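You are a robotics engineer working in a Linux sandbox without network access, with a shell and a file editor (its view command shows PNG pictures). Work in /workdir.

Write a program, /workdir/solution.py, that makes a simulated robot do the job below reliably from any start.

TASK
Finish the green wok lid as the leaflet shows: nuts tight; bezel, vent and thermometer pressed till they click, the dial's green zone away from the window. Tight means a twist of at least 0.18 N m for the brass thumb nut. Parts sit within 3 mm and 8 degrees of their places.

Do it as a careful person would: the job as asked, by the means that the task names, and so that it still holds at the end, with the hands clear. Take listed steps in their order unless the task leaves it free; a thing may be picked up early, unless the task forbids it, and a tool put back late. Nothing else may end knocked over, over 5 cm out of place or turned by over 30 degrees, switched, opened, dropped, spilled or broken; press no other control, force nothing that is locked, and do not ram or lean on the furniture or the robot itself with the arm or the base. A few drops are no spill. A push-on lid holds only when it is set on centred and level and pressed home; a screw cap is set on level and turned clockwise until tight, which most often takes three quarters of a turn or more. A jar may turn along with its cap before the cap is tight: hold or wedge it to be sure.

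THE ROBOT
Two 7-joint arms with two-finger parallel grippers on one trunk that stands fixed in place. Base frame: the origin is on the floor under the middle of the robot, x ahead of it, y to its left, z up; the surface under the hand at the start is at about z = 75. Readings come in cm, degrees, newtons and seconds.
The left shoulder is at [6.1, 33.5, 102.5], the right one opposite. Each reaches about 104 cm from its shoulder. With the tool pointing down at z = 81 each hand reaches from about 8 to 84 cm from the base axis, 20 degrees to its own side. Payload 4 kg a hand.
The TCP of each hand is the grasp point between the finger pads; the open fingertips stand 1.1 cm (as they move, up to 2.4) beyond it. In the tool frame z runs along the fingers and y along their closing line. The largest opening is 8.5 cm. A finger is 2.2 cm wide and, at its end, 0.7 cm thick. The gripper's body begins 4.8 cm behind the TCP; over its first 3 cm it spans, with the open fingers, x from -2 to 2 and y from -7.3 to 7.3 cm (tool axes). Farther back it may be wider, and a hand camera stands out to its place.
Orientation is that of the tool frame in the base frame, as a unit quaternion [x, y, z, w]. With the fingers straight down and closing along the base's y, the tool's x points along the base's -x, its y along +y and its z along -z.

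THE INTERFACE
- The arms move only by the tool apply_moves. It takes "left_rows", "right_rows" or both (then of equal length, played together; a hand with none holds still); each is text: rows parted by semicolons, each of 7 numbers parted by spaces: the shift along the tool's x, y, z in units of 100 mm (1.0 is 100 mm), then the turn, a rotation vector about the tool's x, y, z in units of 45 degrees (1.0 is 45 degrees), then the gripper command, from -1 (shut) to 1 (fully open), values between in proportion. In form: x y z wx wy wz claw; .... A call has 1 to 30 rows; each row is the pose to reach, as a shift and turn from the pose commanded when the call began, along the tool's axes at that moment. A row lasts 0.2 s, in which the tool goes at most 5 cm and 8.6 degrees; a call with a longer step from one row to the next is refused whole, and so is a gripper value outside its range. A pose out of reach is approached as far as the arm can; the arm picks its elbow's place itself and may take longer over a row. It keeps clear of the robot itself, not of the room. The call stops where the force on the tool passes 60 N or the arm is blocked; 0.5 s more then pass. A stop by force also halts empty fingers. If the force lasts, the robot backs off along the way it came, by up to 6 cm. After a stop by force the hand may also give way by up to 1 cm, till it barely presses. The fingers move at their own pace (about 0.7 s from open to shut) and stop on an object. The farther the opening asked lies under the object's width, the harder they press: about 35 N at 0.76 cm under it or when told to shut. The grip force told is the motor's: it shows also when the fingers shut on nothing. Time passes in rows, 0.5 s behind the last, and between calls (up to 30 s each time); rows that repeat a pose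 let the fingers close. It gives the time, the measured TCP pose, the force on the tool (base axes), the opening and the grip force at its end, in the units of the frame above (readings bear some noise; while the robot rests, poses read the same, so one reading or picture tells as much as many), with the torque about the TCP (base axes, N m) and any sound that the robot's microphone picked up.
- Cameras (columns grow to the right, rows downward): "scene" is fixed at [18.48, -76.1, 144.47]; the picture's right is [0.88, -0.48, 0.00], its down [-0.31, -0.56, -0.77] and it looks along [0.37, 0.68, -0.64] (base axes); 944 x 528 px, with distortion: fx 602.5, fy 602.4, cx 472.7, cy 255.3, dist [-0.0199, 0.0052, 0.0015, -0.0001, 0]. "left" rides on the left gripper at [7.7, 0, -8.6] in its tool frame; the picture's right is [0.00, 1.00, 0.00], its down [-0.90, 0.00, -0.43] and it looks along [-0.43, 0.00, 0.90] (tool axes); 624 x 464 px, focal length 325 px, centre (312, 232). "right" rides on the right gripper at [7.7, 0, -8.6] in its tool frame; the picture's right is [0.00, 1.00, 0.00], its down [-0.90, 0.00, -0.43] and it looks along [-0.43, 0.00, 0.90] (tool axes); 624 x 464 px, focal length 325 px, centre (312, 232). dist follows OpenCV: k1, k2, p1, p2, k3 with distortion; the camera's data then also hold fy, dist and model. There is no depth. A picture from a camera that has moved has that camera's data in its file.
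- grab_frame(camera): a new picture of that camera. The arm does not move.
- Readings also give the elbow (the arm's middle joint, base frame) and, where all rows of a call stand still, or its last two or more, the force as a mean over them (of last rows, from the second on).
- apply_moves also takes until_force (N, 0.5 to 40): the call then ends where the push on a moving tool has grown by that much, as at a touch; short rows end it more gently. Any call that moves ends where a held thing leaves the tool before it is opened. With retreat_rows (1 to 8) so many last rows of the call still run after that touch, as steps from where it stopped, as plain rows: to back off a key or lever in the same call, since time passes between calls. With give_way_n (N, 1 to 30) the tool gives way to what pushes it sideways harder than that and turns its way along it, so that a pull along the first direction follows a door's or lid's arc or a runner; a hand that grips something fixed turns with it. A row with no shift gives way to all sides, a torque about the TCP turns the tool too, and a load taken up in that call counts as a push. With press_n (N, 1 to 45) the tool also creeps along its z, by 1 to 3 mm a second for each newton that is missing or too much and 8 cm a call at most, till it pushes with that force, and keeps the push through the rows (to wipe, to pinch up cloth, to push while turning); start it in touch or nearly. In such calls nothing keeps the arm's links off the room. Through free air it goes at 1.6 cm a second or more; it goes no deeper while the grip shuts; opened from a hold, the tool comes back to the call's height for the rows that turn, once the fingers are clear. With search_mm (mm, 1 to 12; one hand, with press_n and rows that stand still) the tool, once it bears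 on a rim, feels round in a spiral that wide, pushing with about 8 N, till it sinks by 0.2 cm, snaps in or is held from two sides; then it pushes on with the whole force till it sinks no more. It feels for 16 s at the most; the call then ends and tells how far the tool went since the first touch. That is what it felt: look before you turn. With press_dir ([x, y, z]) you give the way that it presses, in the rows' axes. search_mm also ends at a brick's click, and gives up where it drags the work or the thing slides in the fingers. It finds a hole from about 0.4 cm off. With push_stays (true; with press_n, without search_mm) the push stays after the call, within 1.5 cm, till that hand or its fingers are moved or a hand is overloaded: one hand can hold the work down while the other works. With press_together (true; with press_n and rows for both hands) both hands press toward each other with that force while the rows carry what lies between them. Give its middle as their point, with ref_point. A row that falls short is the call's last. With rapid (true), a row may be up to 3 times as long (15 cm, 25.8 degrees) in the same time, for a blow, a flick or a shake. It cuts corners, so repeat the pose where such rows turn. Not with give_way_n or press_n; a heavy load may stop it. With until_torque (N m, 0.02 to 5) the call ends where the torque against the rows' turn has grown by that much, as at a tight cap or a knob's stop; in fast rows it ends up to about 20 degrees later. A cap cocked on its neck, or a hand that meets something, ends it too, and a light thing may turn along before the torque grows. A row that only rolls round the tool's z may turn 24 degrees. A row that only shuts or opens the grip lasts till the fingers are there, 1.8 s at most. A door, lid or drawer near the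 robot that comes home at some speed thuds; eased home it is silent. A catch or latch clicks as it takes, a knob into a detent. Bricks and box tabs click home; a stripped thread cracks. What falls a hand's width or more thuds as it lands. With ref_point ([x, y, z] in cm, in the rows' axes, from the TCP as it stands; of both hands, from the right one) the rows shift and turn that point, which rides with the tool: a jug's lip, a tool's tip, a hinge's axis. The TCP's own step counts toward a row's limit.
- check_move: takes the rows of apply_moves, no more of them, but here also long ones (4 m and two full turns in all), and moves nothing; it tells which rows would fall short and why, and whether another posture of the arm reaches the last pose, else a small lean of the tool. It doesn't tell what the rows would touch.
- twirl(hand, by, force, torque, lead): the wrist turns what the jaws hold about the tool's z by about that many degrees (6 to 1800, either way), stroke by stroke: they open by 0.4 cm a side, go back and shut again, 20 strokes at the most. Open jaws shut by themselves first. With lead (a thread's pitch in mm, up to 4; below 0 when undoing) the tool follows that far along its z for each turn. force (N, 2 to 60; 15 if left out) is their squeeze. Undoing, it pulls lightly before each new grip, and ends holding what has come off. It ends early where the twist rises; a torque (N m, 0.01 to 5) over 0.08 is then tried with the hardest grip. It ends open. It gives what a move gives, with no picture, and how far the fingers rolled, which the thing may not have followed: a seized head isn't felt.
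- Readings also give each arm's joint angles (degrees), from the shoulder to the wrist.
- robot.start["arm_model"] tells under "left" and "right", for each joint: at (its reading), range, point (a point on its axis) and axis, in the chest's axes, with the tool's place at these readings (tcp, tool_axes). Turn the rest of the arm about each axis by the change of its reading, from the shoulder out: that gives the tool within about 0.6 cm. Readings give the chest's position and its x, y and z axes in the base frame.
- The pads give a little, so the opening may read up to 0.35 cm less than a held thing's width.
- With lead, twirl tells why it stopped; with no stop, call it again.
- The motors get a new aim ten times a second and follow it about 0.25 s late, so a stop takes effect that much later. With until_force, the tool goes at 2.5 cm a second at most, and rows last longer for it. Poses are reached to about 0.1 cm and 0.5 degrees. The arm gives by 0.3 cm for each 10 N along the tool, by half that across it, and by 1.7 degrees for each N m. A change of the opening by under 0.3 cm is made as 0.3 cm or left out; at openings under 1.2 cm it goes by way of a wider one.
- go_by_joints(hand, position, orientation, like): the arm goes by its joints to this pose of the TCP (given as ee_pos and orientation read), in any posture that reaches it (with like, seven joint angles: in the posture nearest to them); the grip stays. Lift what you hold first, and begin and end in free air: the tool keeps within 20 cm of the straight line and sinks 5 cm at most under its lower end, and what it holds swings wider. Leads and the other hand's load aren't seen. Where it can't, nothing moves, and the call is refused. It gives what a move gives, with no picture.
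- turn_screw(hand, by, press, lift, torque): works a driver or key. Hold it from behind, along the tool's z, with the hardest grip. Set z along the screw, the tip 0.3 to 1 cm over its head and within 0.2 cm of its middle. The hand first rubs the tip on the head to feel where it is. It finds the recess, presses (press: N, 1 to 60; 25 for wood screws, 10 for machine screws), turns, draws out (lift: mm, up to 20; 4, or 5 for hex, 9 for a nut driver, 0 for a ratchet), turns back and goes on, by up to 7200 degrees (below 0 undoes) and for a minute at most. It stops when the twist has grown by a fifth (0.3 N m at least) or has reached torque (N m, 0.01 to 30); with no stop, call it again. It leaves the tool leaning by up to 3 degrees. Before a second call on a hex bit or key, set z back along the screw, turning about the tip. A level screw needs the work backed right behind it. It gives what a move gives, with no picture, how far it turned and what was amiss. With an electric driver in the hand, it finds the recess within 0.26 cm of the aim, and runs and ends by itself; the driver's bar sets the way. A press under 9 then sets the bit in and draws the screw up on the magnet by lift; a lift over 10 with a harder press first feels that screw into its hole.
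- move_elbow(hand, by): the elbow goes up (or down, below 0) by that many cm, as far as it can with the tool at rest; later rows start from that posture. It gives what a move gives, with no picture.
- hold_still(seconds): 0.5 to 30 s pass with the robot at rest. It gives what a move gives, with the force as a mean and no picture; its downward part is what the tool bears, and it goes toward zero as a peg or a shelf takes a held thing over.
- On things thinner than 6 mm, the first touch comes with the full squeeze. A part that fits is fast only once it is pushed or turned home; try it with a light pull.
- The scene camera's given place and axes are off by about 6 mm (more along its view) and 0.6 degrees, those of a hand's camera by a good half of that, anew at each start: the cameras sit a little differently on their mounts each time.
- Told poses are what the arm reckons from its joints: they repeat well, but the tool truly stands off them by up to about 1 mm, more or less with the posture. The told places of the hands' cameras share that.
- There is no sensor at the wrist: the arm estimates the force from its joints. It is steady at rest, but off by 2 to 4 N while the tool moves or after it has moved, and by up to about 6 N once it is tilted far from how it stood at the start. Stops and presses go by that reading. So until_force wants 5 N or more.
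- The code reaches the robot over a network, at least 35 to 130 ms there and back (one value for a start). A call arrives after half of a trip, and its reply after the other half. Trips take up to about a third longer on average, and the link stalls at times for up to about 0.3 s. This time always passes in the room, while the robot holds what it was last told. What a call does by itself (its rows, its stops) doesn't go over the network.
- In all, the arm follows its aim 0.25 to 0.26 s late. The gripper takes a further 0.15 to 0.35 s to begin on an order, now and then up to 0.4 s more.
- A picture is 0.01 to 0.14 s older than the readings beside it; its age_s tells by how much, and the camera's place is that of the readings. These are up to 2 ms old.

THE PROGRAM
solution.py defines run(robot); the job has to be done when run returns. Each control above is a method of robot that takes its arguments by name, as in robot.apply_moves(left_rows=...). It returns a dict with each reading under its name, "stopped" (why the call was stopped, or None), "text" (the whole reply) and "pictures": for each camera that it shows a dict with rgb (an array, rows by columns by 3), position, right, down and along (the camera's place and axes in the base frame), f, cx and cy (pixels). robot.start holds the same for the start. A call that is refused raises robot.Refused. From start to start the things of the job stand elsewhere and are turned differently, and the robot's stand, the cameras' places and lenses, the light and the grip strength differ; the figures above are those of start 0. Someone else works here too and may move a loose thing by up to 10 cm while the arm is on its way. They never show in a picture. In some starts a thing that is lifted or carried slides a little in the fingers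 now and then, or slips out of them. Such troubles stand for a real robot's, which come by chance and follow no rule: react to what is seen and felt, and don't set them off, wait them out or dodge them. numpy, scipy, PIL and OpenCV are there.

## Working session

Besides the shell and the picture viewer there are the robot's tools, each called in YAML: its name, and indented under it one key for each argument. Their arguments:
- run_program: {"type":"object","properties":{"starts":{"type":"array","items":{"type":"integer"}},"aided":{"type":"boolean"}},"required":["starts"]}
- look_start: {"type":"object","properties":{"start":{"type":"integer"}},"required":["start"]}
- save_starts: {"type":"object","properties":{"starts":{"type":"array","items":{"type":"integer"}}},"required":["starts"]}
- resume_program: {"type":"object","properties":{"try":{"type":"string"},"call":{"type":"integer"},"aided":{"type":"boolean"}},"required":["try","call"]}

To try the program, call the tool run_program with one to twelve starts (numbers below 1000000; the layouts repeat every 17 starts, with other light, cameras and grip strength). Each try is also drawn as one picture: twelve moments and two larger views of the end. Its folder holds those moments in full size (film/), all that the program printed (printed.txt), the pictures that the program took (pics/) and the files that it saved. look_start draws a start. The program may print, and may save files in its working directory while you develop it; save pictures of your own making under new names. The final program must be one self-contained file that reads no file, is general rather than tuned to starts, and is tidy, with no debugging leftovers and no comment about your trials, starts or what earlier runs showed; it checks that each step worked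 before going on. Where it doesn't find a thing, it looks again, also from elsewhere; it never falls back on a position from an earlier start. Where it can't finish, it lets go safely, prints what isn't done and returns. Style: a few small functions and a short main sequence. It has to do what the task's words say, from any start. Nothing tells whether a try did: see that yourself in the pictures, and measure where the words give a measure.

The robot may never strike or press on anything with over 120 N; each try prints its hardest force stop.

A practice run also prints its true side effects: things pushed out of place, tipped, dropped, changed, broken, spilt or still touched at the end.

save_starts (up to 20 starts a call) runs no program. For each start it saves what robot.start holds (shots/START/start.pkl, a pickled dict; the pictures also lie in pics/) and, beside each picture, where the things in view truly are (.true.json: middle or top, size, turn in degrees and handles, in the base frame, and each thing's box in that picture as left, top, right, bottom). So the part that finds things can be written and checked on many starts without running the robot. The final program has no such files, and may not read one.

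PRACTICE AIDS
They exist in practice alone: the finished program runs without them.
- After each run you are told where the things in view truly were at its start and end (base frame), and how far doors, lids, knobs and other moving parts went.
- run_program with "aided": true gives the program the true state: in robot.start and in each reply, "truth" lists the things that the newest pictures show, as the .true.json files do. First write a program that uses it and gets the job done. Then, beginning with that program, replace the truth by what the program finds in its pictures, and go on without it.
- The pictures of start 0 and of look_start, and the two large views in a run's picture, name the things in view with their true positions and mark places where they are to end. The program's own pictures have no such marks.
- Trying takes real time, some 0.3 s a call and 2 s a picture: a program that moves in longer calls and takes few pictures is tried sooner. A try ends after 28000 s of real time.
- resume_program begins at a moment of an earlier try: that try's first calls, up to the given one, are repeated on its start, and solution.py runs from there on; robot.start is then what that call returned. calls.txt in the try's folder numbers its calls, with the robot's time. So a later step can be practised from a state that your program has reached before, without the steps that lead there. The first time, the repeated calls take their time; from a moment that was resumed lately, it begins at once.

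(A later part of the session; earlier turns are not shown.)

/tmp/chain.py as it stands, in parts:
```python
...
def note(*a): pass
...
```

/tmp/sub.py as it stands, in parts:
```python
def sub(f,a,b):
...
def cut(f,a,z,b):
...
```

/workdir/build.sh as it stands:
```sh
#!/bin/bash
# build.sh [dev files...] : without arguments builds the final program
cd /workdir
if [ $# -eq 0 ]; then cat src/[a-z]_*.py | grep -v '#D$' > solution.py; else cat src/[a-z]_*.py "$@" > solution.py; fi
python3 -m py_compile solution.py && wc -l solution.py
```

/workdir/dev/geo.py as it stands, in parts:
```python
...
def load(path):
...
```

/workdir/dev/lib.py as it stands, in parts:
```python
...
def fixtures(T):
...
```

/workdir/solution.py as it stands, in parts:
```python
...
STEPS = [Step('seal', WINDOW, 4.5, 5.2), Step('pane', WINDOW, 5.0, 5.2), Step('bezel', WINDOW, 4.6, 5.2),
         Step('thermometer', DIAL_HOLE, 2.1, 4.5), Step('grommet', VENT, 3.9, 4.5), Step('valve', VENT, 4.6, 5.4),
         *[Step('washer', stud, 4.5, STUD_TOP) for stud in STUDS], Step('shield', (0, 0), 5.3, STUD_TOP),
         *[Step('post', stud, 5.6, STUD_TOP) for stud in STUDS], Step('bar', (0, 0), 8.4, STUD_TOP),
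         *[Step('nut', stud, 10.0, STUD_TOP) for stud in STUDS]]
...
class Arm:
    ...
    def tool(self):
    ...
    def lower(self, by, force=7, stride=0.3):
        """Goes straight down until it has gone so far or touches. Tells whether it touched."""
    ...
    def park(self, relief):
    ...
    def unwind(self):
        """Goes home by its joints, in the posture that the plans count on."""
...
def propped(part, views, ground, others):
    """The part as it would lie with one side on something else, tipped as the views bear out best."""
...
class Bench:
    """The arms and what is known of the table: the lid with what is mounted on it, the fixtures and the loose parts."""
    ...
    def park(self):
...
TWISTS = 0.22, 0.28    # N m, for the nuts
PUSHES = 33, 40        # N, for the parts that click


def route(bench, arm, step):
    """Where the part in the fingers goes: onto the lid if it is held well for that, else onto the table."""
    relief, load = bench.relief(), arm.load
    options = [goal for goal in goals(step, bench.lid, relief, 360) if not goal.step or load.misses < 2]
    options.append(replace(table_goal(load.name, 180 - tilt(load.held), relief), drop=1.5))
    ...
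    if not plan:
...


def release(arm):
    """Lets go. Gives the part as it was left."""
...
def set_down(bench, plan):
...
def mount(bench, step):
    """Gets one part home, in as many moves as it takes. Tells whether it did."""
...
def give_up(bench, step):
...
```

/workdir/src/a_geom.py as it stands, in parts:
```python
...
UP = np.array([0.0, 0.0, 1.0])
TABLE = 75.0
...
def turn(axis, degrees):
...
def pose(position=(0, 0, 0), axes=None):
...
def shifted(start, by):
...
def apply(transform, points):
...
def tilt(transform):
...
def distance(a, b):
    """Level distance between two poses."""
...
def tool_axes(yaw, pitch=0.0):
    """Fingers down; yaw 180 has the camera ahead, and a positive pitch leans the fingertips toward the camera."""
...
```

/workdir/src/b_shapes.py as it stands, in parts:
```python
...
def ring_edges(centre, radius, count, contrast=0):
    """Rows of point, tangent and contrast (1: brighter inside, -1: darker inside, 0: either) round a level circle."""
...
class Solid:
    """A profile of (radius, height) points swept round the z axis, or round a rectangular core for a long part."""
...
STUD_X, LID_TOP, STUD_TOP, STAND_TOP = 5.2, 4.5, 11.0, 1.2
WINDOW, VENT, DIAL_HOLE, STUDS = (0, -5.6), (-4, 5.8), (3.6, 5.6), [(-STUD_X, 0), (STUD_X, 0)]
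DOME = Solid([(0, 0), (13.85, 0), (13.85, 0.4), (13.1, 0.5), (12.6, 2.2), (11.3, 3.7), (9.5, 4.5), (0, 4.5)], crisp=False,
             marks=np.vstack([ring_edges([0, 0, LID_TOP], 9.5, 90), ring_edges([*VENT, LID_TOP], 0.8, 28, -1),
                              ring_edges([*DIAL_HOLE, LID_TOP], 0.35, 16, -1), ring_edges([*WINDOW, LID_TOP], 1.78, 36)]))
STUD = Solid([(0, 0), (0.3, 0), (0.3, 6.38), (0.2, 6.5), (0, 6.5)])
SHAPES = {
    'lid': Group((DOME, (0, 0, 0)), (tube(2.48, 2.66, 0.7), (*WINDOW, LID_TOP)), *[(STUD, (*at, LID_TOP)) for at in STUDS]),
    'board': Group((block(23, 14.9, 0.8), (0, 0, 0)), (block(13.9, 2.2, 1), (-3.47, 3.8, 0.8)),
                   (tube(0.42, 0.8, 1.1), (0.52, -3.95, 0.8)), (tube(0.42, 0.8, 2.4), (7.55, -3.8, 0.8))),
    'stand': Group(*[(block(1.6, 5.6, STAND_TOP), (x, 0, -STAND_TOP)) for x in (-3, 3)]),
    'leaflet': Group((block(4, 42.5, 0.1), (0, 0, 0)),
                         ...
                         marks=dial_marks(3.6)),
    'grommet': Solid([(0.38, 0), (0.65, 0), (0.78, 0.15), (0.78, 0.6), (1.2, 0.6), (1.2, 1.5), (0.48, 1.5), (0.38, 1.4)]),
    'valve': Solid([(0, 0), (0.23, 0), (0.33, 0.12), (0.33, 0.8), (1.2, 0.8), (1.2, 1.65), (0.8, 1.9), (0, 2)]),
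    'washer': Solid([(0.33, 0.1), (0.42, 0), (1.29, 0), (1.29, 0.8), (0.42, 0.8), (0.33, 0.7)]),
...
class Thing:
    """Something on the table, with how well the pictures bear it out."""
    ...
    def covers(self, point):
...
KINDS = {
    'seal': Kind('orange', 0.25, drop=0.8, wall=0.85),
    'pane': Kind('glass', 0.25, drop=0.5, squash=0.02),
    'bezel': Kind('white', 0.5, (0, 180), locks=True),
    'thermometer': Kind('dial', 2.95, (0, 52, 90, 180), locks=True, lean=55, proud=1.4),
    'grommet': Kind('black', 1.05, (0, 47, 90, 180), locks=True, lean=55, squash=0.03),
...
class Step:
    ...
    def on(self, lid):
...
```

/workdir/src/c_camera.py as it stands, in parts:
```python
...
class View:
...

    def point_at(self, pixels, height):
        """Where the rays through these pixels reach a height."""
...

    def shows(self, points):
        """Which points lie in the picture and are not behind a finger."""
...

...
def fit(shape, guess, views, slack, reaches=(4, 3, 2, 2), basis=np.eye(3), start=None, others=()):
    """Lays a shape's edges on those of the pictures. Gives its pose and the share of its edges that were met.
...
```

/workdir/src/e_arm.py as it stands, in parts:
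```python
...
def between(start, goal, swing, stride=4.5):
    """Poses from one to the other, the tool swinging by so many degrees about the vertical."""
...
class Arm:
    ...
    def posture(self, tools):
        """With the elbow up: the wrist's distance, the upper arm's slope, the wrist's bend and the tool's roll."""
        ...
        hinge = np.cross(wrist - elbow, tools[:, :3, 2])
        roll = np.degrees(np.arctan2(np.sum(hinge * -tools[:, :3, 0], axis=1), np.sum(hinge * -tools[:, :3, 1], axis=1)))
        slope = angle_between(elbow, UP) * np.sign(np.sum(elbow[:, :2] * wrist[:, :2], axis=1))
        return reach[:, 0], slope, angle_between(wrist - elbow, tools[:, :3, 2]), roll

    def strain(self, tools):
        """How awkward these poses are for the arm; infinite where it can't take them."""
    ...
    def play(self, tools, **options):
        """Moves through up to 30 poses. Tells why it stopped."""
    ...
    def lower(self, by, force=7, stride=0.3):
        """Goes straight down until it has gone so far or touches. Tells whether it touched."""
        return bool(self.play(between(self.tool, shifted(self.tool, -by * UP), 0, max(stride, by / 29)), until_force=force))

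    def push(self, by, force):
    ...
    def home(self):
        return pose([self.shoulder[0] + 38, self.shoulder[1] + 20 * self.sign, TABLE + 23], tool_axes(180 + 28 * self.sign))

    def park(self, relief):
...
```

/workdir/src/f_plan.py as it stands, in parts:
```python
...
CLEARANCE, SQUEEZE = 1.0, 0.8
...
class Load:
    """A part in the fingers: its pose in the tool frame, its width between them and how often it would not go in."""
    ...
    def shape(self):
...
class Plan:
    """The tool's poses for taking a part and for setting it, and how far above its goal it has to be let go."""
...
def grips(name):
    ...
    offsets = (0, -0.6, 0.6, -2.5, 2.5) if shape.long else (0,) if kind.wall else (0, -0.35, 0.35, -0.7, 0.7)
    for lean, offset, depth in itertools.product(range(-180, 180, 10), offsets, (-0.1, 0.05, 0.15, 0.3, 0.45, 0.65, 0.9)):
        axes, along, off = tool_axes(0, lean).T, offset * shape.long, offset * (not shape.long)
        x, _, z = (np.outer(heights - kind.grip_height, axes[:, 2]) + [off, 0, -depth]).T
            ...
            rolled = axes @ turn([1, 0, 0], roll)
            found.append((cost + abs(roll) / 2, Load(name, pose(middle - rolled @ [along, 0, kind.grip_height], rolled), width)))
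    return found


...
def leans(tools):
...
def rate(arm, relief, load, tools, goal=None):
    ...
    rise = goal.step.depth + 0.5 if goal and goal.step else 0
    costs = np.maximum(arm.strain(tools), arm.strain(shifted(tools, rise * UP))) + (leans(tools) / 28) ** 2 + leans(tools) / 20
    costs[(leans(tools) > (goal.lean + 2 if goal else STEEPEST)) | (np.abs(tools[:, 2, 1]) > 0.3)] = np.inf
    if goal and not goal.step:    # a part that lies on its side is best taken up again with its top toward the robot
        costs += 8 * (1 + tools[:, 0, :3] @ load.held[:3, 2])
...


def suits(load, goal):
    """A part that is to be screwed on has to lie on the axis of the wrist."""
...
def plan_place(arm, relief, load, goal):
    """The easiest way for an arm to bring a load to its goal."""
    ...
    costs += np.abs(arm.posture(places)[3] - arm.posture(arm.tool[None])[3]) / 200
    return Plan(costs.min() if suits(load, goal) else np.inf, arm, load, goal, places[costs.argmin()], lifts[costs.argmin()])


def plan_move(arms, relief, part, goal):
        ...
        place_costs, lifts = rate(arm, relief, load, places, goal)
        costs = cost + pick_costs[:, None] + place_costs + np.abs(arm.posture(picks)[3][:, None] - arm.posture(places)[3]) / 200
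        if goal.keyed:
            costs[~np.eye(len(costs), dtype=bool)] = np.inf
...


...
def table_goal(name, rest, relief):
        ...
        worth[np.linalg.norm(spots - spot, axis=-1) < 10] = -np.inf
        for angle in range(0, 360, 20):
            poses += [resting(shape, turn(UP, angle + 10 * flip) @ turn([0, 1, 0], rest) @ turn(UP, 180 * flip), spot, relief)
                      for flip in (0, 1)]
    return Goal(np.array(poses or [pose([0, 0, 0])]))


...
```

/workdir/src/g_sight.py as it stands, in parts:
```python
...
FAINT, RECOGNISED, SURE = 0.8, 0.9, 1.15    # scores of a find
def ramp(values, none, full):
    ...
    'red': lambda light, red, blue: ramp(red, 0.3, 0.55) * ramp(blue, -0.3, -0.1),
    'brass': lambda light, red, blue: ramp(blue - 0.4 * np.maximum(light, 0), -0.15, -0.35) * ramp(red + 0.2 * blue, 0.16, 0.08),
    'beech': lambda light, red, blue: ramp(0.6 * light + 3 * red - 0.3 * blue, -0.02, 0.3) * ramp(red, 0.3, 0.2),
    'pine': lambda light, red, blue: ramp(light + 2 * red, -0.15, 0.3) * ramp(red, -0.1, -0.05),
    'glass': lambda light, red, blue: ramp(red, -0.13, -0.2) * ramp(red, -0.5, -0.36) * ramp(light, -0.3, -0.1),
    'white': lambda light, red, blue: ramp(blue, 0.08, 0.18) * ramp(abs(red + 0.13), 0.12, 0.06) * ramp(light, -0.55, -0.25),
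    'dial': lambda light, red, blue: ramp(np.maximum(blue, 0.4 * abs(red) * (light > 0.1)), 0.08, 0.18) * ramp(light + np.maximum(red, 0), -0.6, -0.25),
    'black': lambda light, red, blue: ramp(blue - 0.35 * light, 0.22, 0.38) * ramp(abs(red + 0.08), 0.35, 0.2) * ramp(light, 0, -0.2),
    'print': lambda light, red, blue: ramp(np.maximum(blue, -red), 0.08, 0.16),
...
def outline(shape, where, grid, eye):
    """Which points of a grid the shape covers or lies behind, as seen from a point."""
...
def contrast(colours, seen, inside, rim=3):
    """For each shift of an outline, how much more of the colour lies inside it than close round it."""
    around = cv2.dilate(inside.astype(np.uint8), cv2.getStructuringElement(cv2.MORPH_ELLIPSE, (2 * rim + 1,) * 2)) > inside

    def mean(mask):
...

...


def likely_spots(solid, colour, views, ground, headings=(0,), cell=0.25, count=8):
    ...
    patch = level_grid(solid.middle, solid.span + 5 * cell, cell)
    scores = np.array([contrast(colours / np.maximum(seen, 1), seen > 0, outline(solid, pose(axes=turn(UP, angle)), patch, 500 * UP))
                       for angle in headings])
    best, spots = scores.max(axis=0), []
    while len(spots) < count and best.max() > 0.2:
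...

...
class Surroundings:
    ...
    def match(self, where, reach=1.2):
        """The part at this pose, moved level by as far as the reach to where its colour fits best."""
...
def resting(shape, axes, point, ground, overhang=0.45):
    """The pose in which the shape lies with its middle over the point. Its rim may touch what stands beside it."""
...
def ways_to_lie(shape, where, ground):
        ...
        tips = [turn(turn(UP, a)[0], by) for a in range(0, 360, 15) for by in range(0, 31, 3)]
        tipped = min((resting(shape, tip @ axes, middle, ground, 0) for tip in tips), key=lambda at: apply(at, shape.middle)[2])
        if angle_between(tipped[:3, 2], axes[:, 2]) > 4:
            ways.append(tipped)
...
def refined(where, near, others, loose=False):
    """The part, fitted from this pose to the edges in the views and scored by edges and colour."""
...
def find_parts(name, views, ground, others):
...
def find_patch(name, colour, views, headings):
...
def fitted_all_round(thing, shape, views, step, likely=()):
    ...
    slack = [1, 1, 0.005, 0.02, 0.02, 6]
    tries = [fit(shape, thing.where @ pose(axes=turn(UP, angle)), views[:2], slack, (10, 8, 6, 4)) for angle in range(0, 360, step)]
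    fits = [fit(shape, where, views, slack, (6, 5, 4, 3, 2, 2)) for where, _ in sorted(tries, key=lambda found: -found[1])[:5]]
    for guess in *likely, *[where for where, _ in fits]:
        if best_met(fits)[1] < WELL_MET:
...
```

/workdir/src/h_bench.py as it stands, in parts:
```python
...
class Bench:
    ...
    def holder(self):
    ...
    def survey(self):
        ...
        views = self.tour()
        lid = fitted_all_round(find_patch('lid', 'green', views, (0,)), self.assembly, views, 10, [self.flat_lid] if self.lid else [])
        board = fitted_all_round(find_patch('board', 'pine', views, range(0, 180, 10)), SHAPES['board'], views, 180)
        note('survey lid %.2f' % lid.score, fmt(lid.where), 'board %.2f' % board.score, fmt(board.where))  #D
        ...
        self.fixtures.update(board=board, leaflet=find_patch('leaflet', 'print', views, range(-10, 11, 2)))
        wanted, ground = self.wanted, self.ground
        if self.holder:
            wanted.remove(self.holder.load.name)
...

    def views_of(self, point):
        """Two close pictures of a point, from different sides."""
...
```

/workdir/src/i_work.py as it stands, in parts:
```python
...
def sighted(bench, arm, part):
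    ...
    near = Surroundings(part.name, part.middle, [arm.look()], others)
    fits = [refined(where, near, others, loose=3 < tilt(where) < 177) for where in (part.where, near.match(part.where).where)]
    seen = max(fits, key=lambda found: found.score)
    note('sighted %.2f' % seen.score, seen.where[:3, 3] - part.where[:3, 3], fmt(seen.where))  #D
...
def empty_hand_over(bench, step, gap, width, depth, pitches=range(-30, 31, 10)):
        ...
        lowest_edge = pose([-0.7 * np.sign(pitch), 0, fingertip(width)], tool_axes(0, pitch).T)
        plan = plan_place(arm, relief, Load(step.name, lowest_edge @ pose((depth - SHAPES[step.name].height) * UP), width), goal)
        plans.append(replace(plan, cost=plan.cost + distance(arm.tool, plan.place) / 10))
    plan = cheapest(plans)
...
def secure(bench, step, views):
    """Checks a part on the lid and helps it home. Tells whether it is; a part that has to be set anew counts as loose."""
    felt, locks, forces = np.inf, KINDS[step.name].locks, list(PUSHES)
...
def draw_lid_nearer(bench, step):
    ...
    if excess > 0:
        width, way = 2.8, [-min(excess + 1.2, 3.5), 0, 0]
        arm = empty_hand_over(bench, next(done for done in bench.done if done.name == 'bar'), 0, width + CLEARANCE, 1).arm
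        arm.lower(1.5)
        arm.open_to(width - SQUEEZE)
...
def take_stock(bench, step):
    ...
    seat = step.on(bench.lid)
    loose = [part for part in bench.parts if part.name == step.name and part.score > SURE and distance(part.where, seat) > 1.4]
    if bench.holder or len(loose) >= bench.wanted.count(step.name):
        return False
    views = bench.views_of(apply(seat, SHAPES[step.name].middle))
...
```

```bash
cd /workdir && cp -r src src_old2 && cat > /tmp/e6.py <<'E'
exec(open('/tmp/sub.py').read())
sub('b', """DOME = Solid([(0, 0), (13.85, 0), (13.85, 0.4), (13.1, 0.5), (12.6, 2.2), (11.3, 3.7), (9.5, 4.5), (0, 4.5)], crisp=False,
             marks=np.vstack([ring_edges([0, 0, LID_TOP], 9.5, 90), ring_edges([*VENT, LID_TOP], 0.8, 28, -1),
                              ring_edges([*DIAL_HOLE, LID_TOP], 0.35, 16, -1), ring_edges([*WINDOW, LID_TOP], 1.78, 36)]))
""", """DOME_MARKS = np.vstack([ring_edges([0, 0, LID_TOP], 9.5, 90), ring_edges([*VENT, LID_TOP], 0.8, 28, -1),
                        ring_edges([*DIAL_HOLE, LID_TOP], 0.35, 16, -1), ring_edges([*WINDOW, LID_TOP], 1.78, 36)])
DOME = Solid([(0, 0), (13.85, 0), (13.85, 0.4), (13.1, 0.5), (12.6, 2.2), (11.3, 3.7), (9.5, 4.5), (0, 4.5)],
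             marks=DOME_MARKS, crisp=False)
""")
sub('b', "(*WINDOW, LID_TOP)), *[(STUD,", "(*WINDOW, LID_TOP)),\n                 *[(STUD,")
sub('b', "(1.2, 0.6), (1.2, 1.5), (0.48, 1.5),", "(1.2, 0.6), (1.2, 1.5),\n                      (0.48, 1.5),")
cut('c', "    def point_at(self", "    def shows(self", "")
sub('e', """        roll = np.degrees(np.arctan2(np.sum(hinge * -tools[:, :3, 0], axis=1), np.sum(hinge * -tools[:, :3, 1], axis=1)))
""", """        roll = np.degrees(np.arctan2(*[np.sum(hinge * -tools[:, :3, axis], axis=1) for axis in (0, 1)]))
""")
sub('e', """        \"\"\"Goes straight down until it has gone so far or touches. Tells whether it touched.\"\"\"
        return bool(self.play(between(self.tool, shifted(self.tool, -by * UP), 0, max(stride, by / 29)), until_force=force))
""", """        \"\"\"Goes straight down until it has gone so far or touches.\"\"\"
        self.play(between(self.tool, shifted(self.tool, -by * UP), 0, max(stride, by / 29)), until_force=force)
""")
sub('e', """        return pose([self.shoulder[0] + 38, self.shoulder[1] + 20 * self.sign, TABLE + 23], tool_axes(180 + 28 * self.sign))
""", """        x, y, _ = self.shoulder
        return pose([x + 38, y + 20 * self.sign, TABLE + 23], tool_axes(180 + 28 * self.sign))
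""")
sub('f', """    for lean, offset, depth in itertools.product(range(-180, 180, 10), offsets, (-0.1, 0.05, 0.15, 0.3, 0.45, 0.65, 0.9)):
""", """    depths = -0.1, 0.05, 0.15, 0.3, 0.45, 0.65, 0.9
    for lean, offset, depth in itertools.product(range(-180, 180, 10), offsets, depths):
""")
sub('f', """            found.append((cost + abs(roll) / 2, Load(name, pose(middle - rolled @ [along, 0, kind.grip_height], rolled), width)))
""", """            held = pose(middle - rolled @ [along, 0, kind.grip_height], rolled)
            found.append((cost + abs(roll) / 2, Load(name, held, width)))
""")
sub('f', """    costs = np.maximum(arm.strain(tools), arm.strain(shifted(tools, rise * UP))) + (leans(tools) / 28) ** 2 + leans(tools) / 20
""", """    costs = np.maximum(arm.strain(tools), arm.strain(shifted(tools, rise * UP)))
    costs += (leans(tools) / 28) ** 2 + leans(tools) / 20
""")
sub('f', """    return Plan(costs.min() if suits(load, goal) else np.inf, arm, load, goal, places[costs.argmin()], lifts[costs.argmin()])
""", """    best = costs.argmin()
    return Plan(costs[best] if suits(load, goal) else np.inf, arm, load, goal, places[best], lifts[best])
""")
sub('f', """        costs = cost + pick_costs[:, None] + place_costs + np.abs(arm.posture(picks)[3][:, None] - arm.posture(places)[3]) / 200
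""", """        rolls = np.abs(arm.posture(picks)[3][:, None] - arm.posture(places)[3])
        costs = cost + pick_costs[:, None] + place_costs + rolls / 200
""")
sub('f', """        for angle in range(0, 360, 20):
            poses += [resting(shape, turn(UP, angle + 10 * flip) @ turn([0, 1, 0], rest) @ turn(UP, 180 * flip), spot, relief)
                      for flip in (0, 1)]
""", """        for angle, flip in zip(range(0, 360, 10), itertools.cycle((0, 180))):
            poses.append(resting(shape, turn(UP, angle) @ turn([0, 1, 0], rest) @ turn(UP, flip), spot, relief))
""")
sub('g', "-0.15, -0.35) * ramp(red + 0.2 * blue, 0.16, 0.08),", "-0.15, -0.35)\n                                       * ramp(red + 0.2 * blue, 0.16, 0.08)),")
sub('g', "'brass': lambda light, red, blue: ramp(", "'brass': lambda light, red, blue: (ramp(")
sub('g', "'white': lambda light, red, blue: ramp(blue, 0.08, 0.18) * ramp(abs(red + 0.13), 0.12, 0.06) * ramp(light, -0.55, -0.25),",
 "'white': lambda light, red, blue: (ramp(blue, 0.08, 0.18) * ramp(abs(red + 0.13), 0.12, 0.06)\n                                       * ramp(light, -0.55, -0.25)),")
sub('g', "'dial': lambda light, red, blue: ramp(np.maximum(blue, 0.4 * abs(red) * (light > 0.1)), 0.08, 0.18) * ramp(light + np.maximum(red, 0), -0.6, -0.25),",
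 "'dial': lambda light, red, blue: (ramp(np.maximum(blue, 0.4 * abs(red) * (light > 0.1)), 0.08, 0.18)\n                                      * ramp(light + np.maximum(red, 0), -0.6, -0.25)),")
sub('g', "'black': lambda light, red, blue: ramp(blue - 0.35 * light, 0.22, 0.38) * ramp(abs(red + 0.08), 0.35, 0.2) * ramp(light, 0, -0.2),",
 "'black': lambda light, red, blue: (ramp(blue - 0.35 * light, 0.22, 0.38) * ramp(abs(red + 0.08), 0.35, 0.2)\n                                       * ramp(light, 0, -0.2)),")
sub('g', """    around = cv2.dilate(inside.astype(np.uint8), cv2.getStructuringElement(cv2.MORPH_ELLIPSE, (2 * rim + 1,) * 2)) > inside
""", """    disc = cv2.getStructuringElement(cv2.MORPH_ELLIPSE, (2 * rim + 1,) * 2)
    around = cv2.dilate(inside.astype(np.uint8), disc) > inside
""")
sub('g', """    scores = np.array([contrast(colours / np.maximum(seen, 1), seen > 0, outline(solid, pose(axes=turn(UP, angle)), patch, 500 * UP))
                       for angle in headings])
""", """    outlines = [outline(solid, pose(axes=turn(UP, angle)), patch, 500 * UP) for angle in headings]
    scores = np.array([contrast(colours / np.maximum(seen, 1), seen > 0, inside) for inside in outlines])
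""")
sub('g', "for tip in tips), key=lambda at: apply(at, shape.middle)[2])", "for tip in tips),\n                     key=lambda at: apply(at, shape.middle)[2])")
sub('g', """    tries = [fit(shape, thing.where @ pose(axes=turn(UP, angle)), views[:2], slack, (10, 8, 6, 4)) for angle in range(0, 360, step)]
    fits = [fit(shape, where, views, slack, (6, 5, 4, 3, 2, 2)) for where, _ in sorted(tries, key=lambda found: -found[1])[:5]]
""", """    turned = [thing.where @ pose(axes=turn(UP, angle)) for angle in range(0, 360, step)]
    rough = sorted((fit(shape, where, views[:2], slack, (10, 8, 6, 4)) for where in turned), key=lambda pair: -pair[1])
    fits = [fit(shape, where, views, slack, (6, 5, 4, 3, 2, 2)) for where, _ in rough[:5]]
""")
sub('h', """        lid = fitted_all_round(find_patch('lid', 'green', views, (0,)), self.assembly, views, 10, [self.flat_lid] if self.lid else [])
""", """        last_seen = [self.flat_lid] if self.lid else []
        lid = fitted_all_round(find_patch('lid', 'green', views, (0,)), self.assembly, views, 10, last_seen)
""")
cut('h', "        wanted, ground = self.wanted, self.ground\n", "    def views_of(", '''        self.find_loose_parts(views)

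    def find_loose_parts(self, views):
        """Keeps the clearest finds of each kind, as many as are still to be mounted."""
        wanted, ground = self.wanted, self.ground
        if self.holder:
            wanted.remove(self.holder.load.name)
        mounted = [Thing(step.name, step.on(self.lid)) for step in self.done]
        found = [part for name in dict.fromkeys(wanted) for part in find_parts(name, views, ground, self.things())]
        for part in sorted(found, key=lambda part: -part.score):
            alike = [other for other in mounted if KINDS[other.name].colour == KINDS[part.name].colour]
            taken = any(other.covers(part.middle) or part.covers(other.middle) for other in self.parts)
            taken |= any(other.covers(part.middle) for other in alike)
            if part.score > FAINT: note('   ', part.name, '%.2f' % part.score, fmt(part.where), 'sure' * bool(part.sure), 'x' * bool(taken or part.name not in wanted))  #D
            if part.score > FAINT and part.name in wanted and not taken:
                wanted.remove(part.name)
                self.parts.append(part)
                if part.name == 'shield' and part.score > SURE and part.where[2, 3] > TABLE + 1:
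                    self.fixtures.setdefault('stand', Thing('stand', part.where))

''')
sub('i', """    fits = [refined(where, near, others, loose=3 < tilt(where) < 177) for where in (part.where, near.match(part.where).where)]
""", """    guesses = part.where, near.match(part.where).where
    fits = [refined(where, near, others, loose=3 < tilt(where) < 177) for where in guesses]
""")
sub('i', """        plan = plan_place(arm, relief, Load(step.name, lowest_edge @ pose((depth - SHAPES[step.name].height) * UP), width), goal)
""", """        as_if_held = Load(step.name, lowest_edge @ pose((depth - SHAPES[step.name].height) * UP), width)
        plan = plan_place(arm, relief, as_if_held, goal)
""")
sub('i', "Tells whether it is; a part that has to be set anew counts as loose.", "Tells whether it is; if not, it counts as loose again.")
sub('i', """        width, way = 2.8, [-min(excess + 1.2, 3.5), 0, 0]
        arm = empty_hand_over(bench, next(done for done in bench.done if done.name == 'bar'), 0, width + CLEARANCE, 1).arm
""", """        bar = next(done for done in bench.done if done.name == 'bar')
        width, way = 2.8, [-min(excess + 1.2, 3.5), 0, 0]
        arm = empty_hand_over(bench, bar, 0, width + CLEARANCE, 1).arm
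""")
sub('i', """    loose = [part for part in bench.parts if part.name == step.name and part.score > SURE and distance(part.where, seat) > 1.4]
""", """    loose = [part for part in bench.parts
             if part.name == step.name and part.score > SURE and distance(part.where, seat) > 1.4]
""")
E
python3 /tmp/e6.py; cat /tmp/sub.py; grep -n "\.lower(" src/*.py | grep -v "^\S* *arm.lower\|^\S* *self.lower"; sed -n '/^def give_up/,$p' src/i_work.py
```

```text
def sub(f,a,b):
    f='/workdir/src/'+[x for x in __import__('os').listdir('/workdir/src') if x.startswith(f+'_')][0]
    s=open(f).read(); assert s.count(a)==1,(f,a,s.count(a)); open(f,'w').write(s.replace(a,b))
def cut(f,a,z,b):
    f='/workdir/src/'+[x for x in __import__('os').listdir('/workdir/src') if x.startswith(f+'_')][0]
    s=open(f).read(); assert s.count(a)==1,(f,a,s.count(a)); i=s.index(a); j=s.index(z,i+1) if z else len(s); open(f,'w').write(s[:i]+b+s[j:])
def give_up(bench, step):
    print('Not done:', ', '.join(bench.wanted))
    if bench.holder:
        bench.holder.load.misses = 2
        set_down(bench, route(bench, bench.holder, step))


def run(robot):
    bench = Bench(robot)
    try:
        for arm in bench.arms:
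            arm.unwind()
        for step in STEPS:
            if not mount(bench, step):
                give_up(bench, step)
                break
        bench.park()
    except Setback as setback:
        print(f'Stopped, as {setback}. Not done:', ', '.join(bench.wanted) or 'moving the hands clear')
```

```bash
cd /workdir && cat > /tmp/e7.py <<'E'
exec(open('/tmp/sub.py').read())
cut('i', "def give_up(bench, step):", None, '''def let_go(bench, step):
    """Sets down what is still held: on a free spot if the hand gets there, else on whatever is below it."""
    arm = bench.holder
    if arm:
        arm.load.misses = MOST_MISSES
        try:
            set_down(bench, route(bench, arm, step))
        except Setback as setback:
            print(f'{step.name}: {setback}')
    if bench.holder:
        arm.lower(arm.tool[2, 3] - TABLE)
        release(arm)


def run(robot):
    bench = Bench(robot)
    try:
        for arm in bench.arms:
            arm.unwind()
        for step in STEPS:
            if not mount(bench, step):
                let_go(bench, step)
                break
        bench.park()
    except Setback as setback:
        print(f'Stopped, as {setback}.')
    print('Not done: ' + ', '.join(bench.wanted) if bench.wanted else 'The lid is finished.')
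''')
sub('i', "if not goal.step or load.misses < 2]", "if not goal.step or load.misses < MOST_MISSES]")
sub('i', "PUSHES = 33, 40        # N, for the parts that click\n", "PUSHES = 33, 40        # N, for the parts that click\nMOST_MISSES = 2        # a part that would not go in so often is taken anew\n")
E
python3 /tmp/e7.py; ./build.sh; awk 'length>120' solution.py; timeout 200 python3 /tmp/chain.py 5 8 post nut; ./build.sh dev/head.py
```

```text
1600 solution.py
11 post 100 [ 38. -10.] 57 l12:100@180(22/20) r21:0@152(40/60) r2:seat(0/0) 4s
13 post 180 [ 38. -38.] -90 l13:100@180(50/30) r21:0@-19(40/60) r2:seat(0/0) 4s
3 nut 90 [46. -5.] -99 r21:0@168(40/50) r4:seat(0/0) 3s
11 nut 180 [75. 29.] 51 l14:90@180(60/30) r21:0@-147(40/50) r1:seat(0/0) 4s
10 post 100 [ 66. -37.] 110 r1:100@180(0/0) r22:0@158(40/60) r2:seat(0/0) 3s
8 post 180 [48. 32.] -67 r12:100@180(50/30) r22:0@-37(40/60) r2:seat(0/0) 4s
6 nut 90 [ 74. -40.] 165 r26:0@-11(41/50) r1:seat(0/0) 1s
11 nut 180 [36.  0.] 67 r21:90@150(40/50) r21:0@113(40/50) r1:seat(0/0) 4s
1654 solution.py
```

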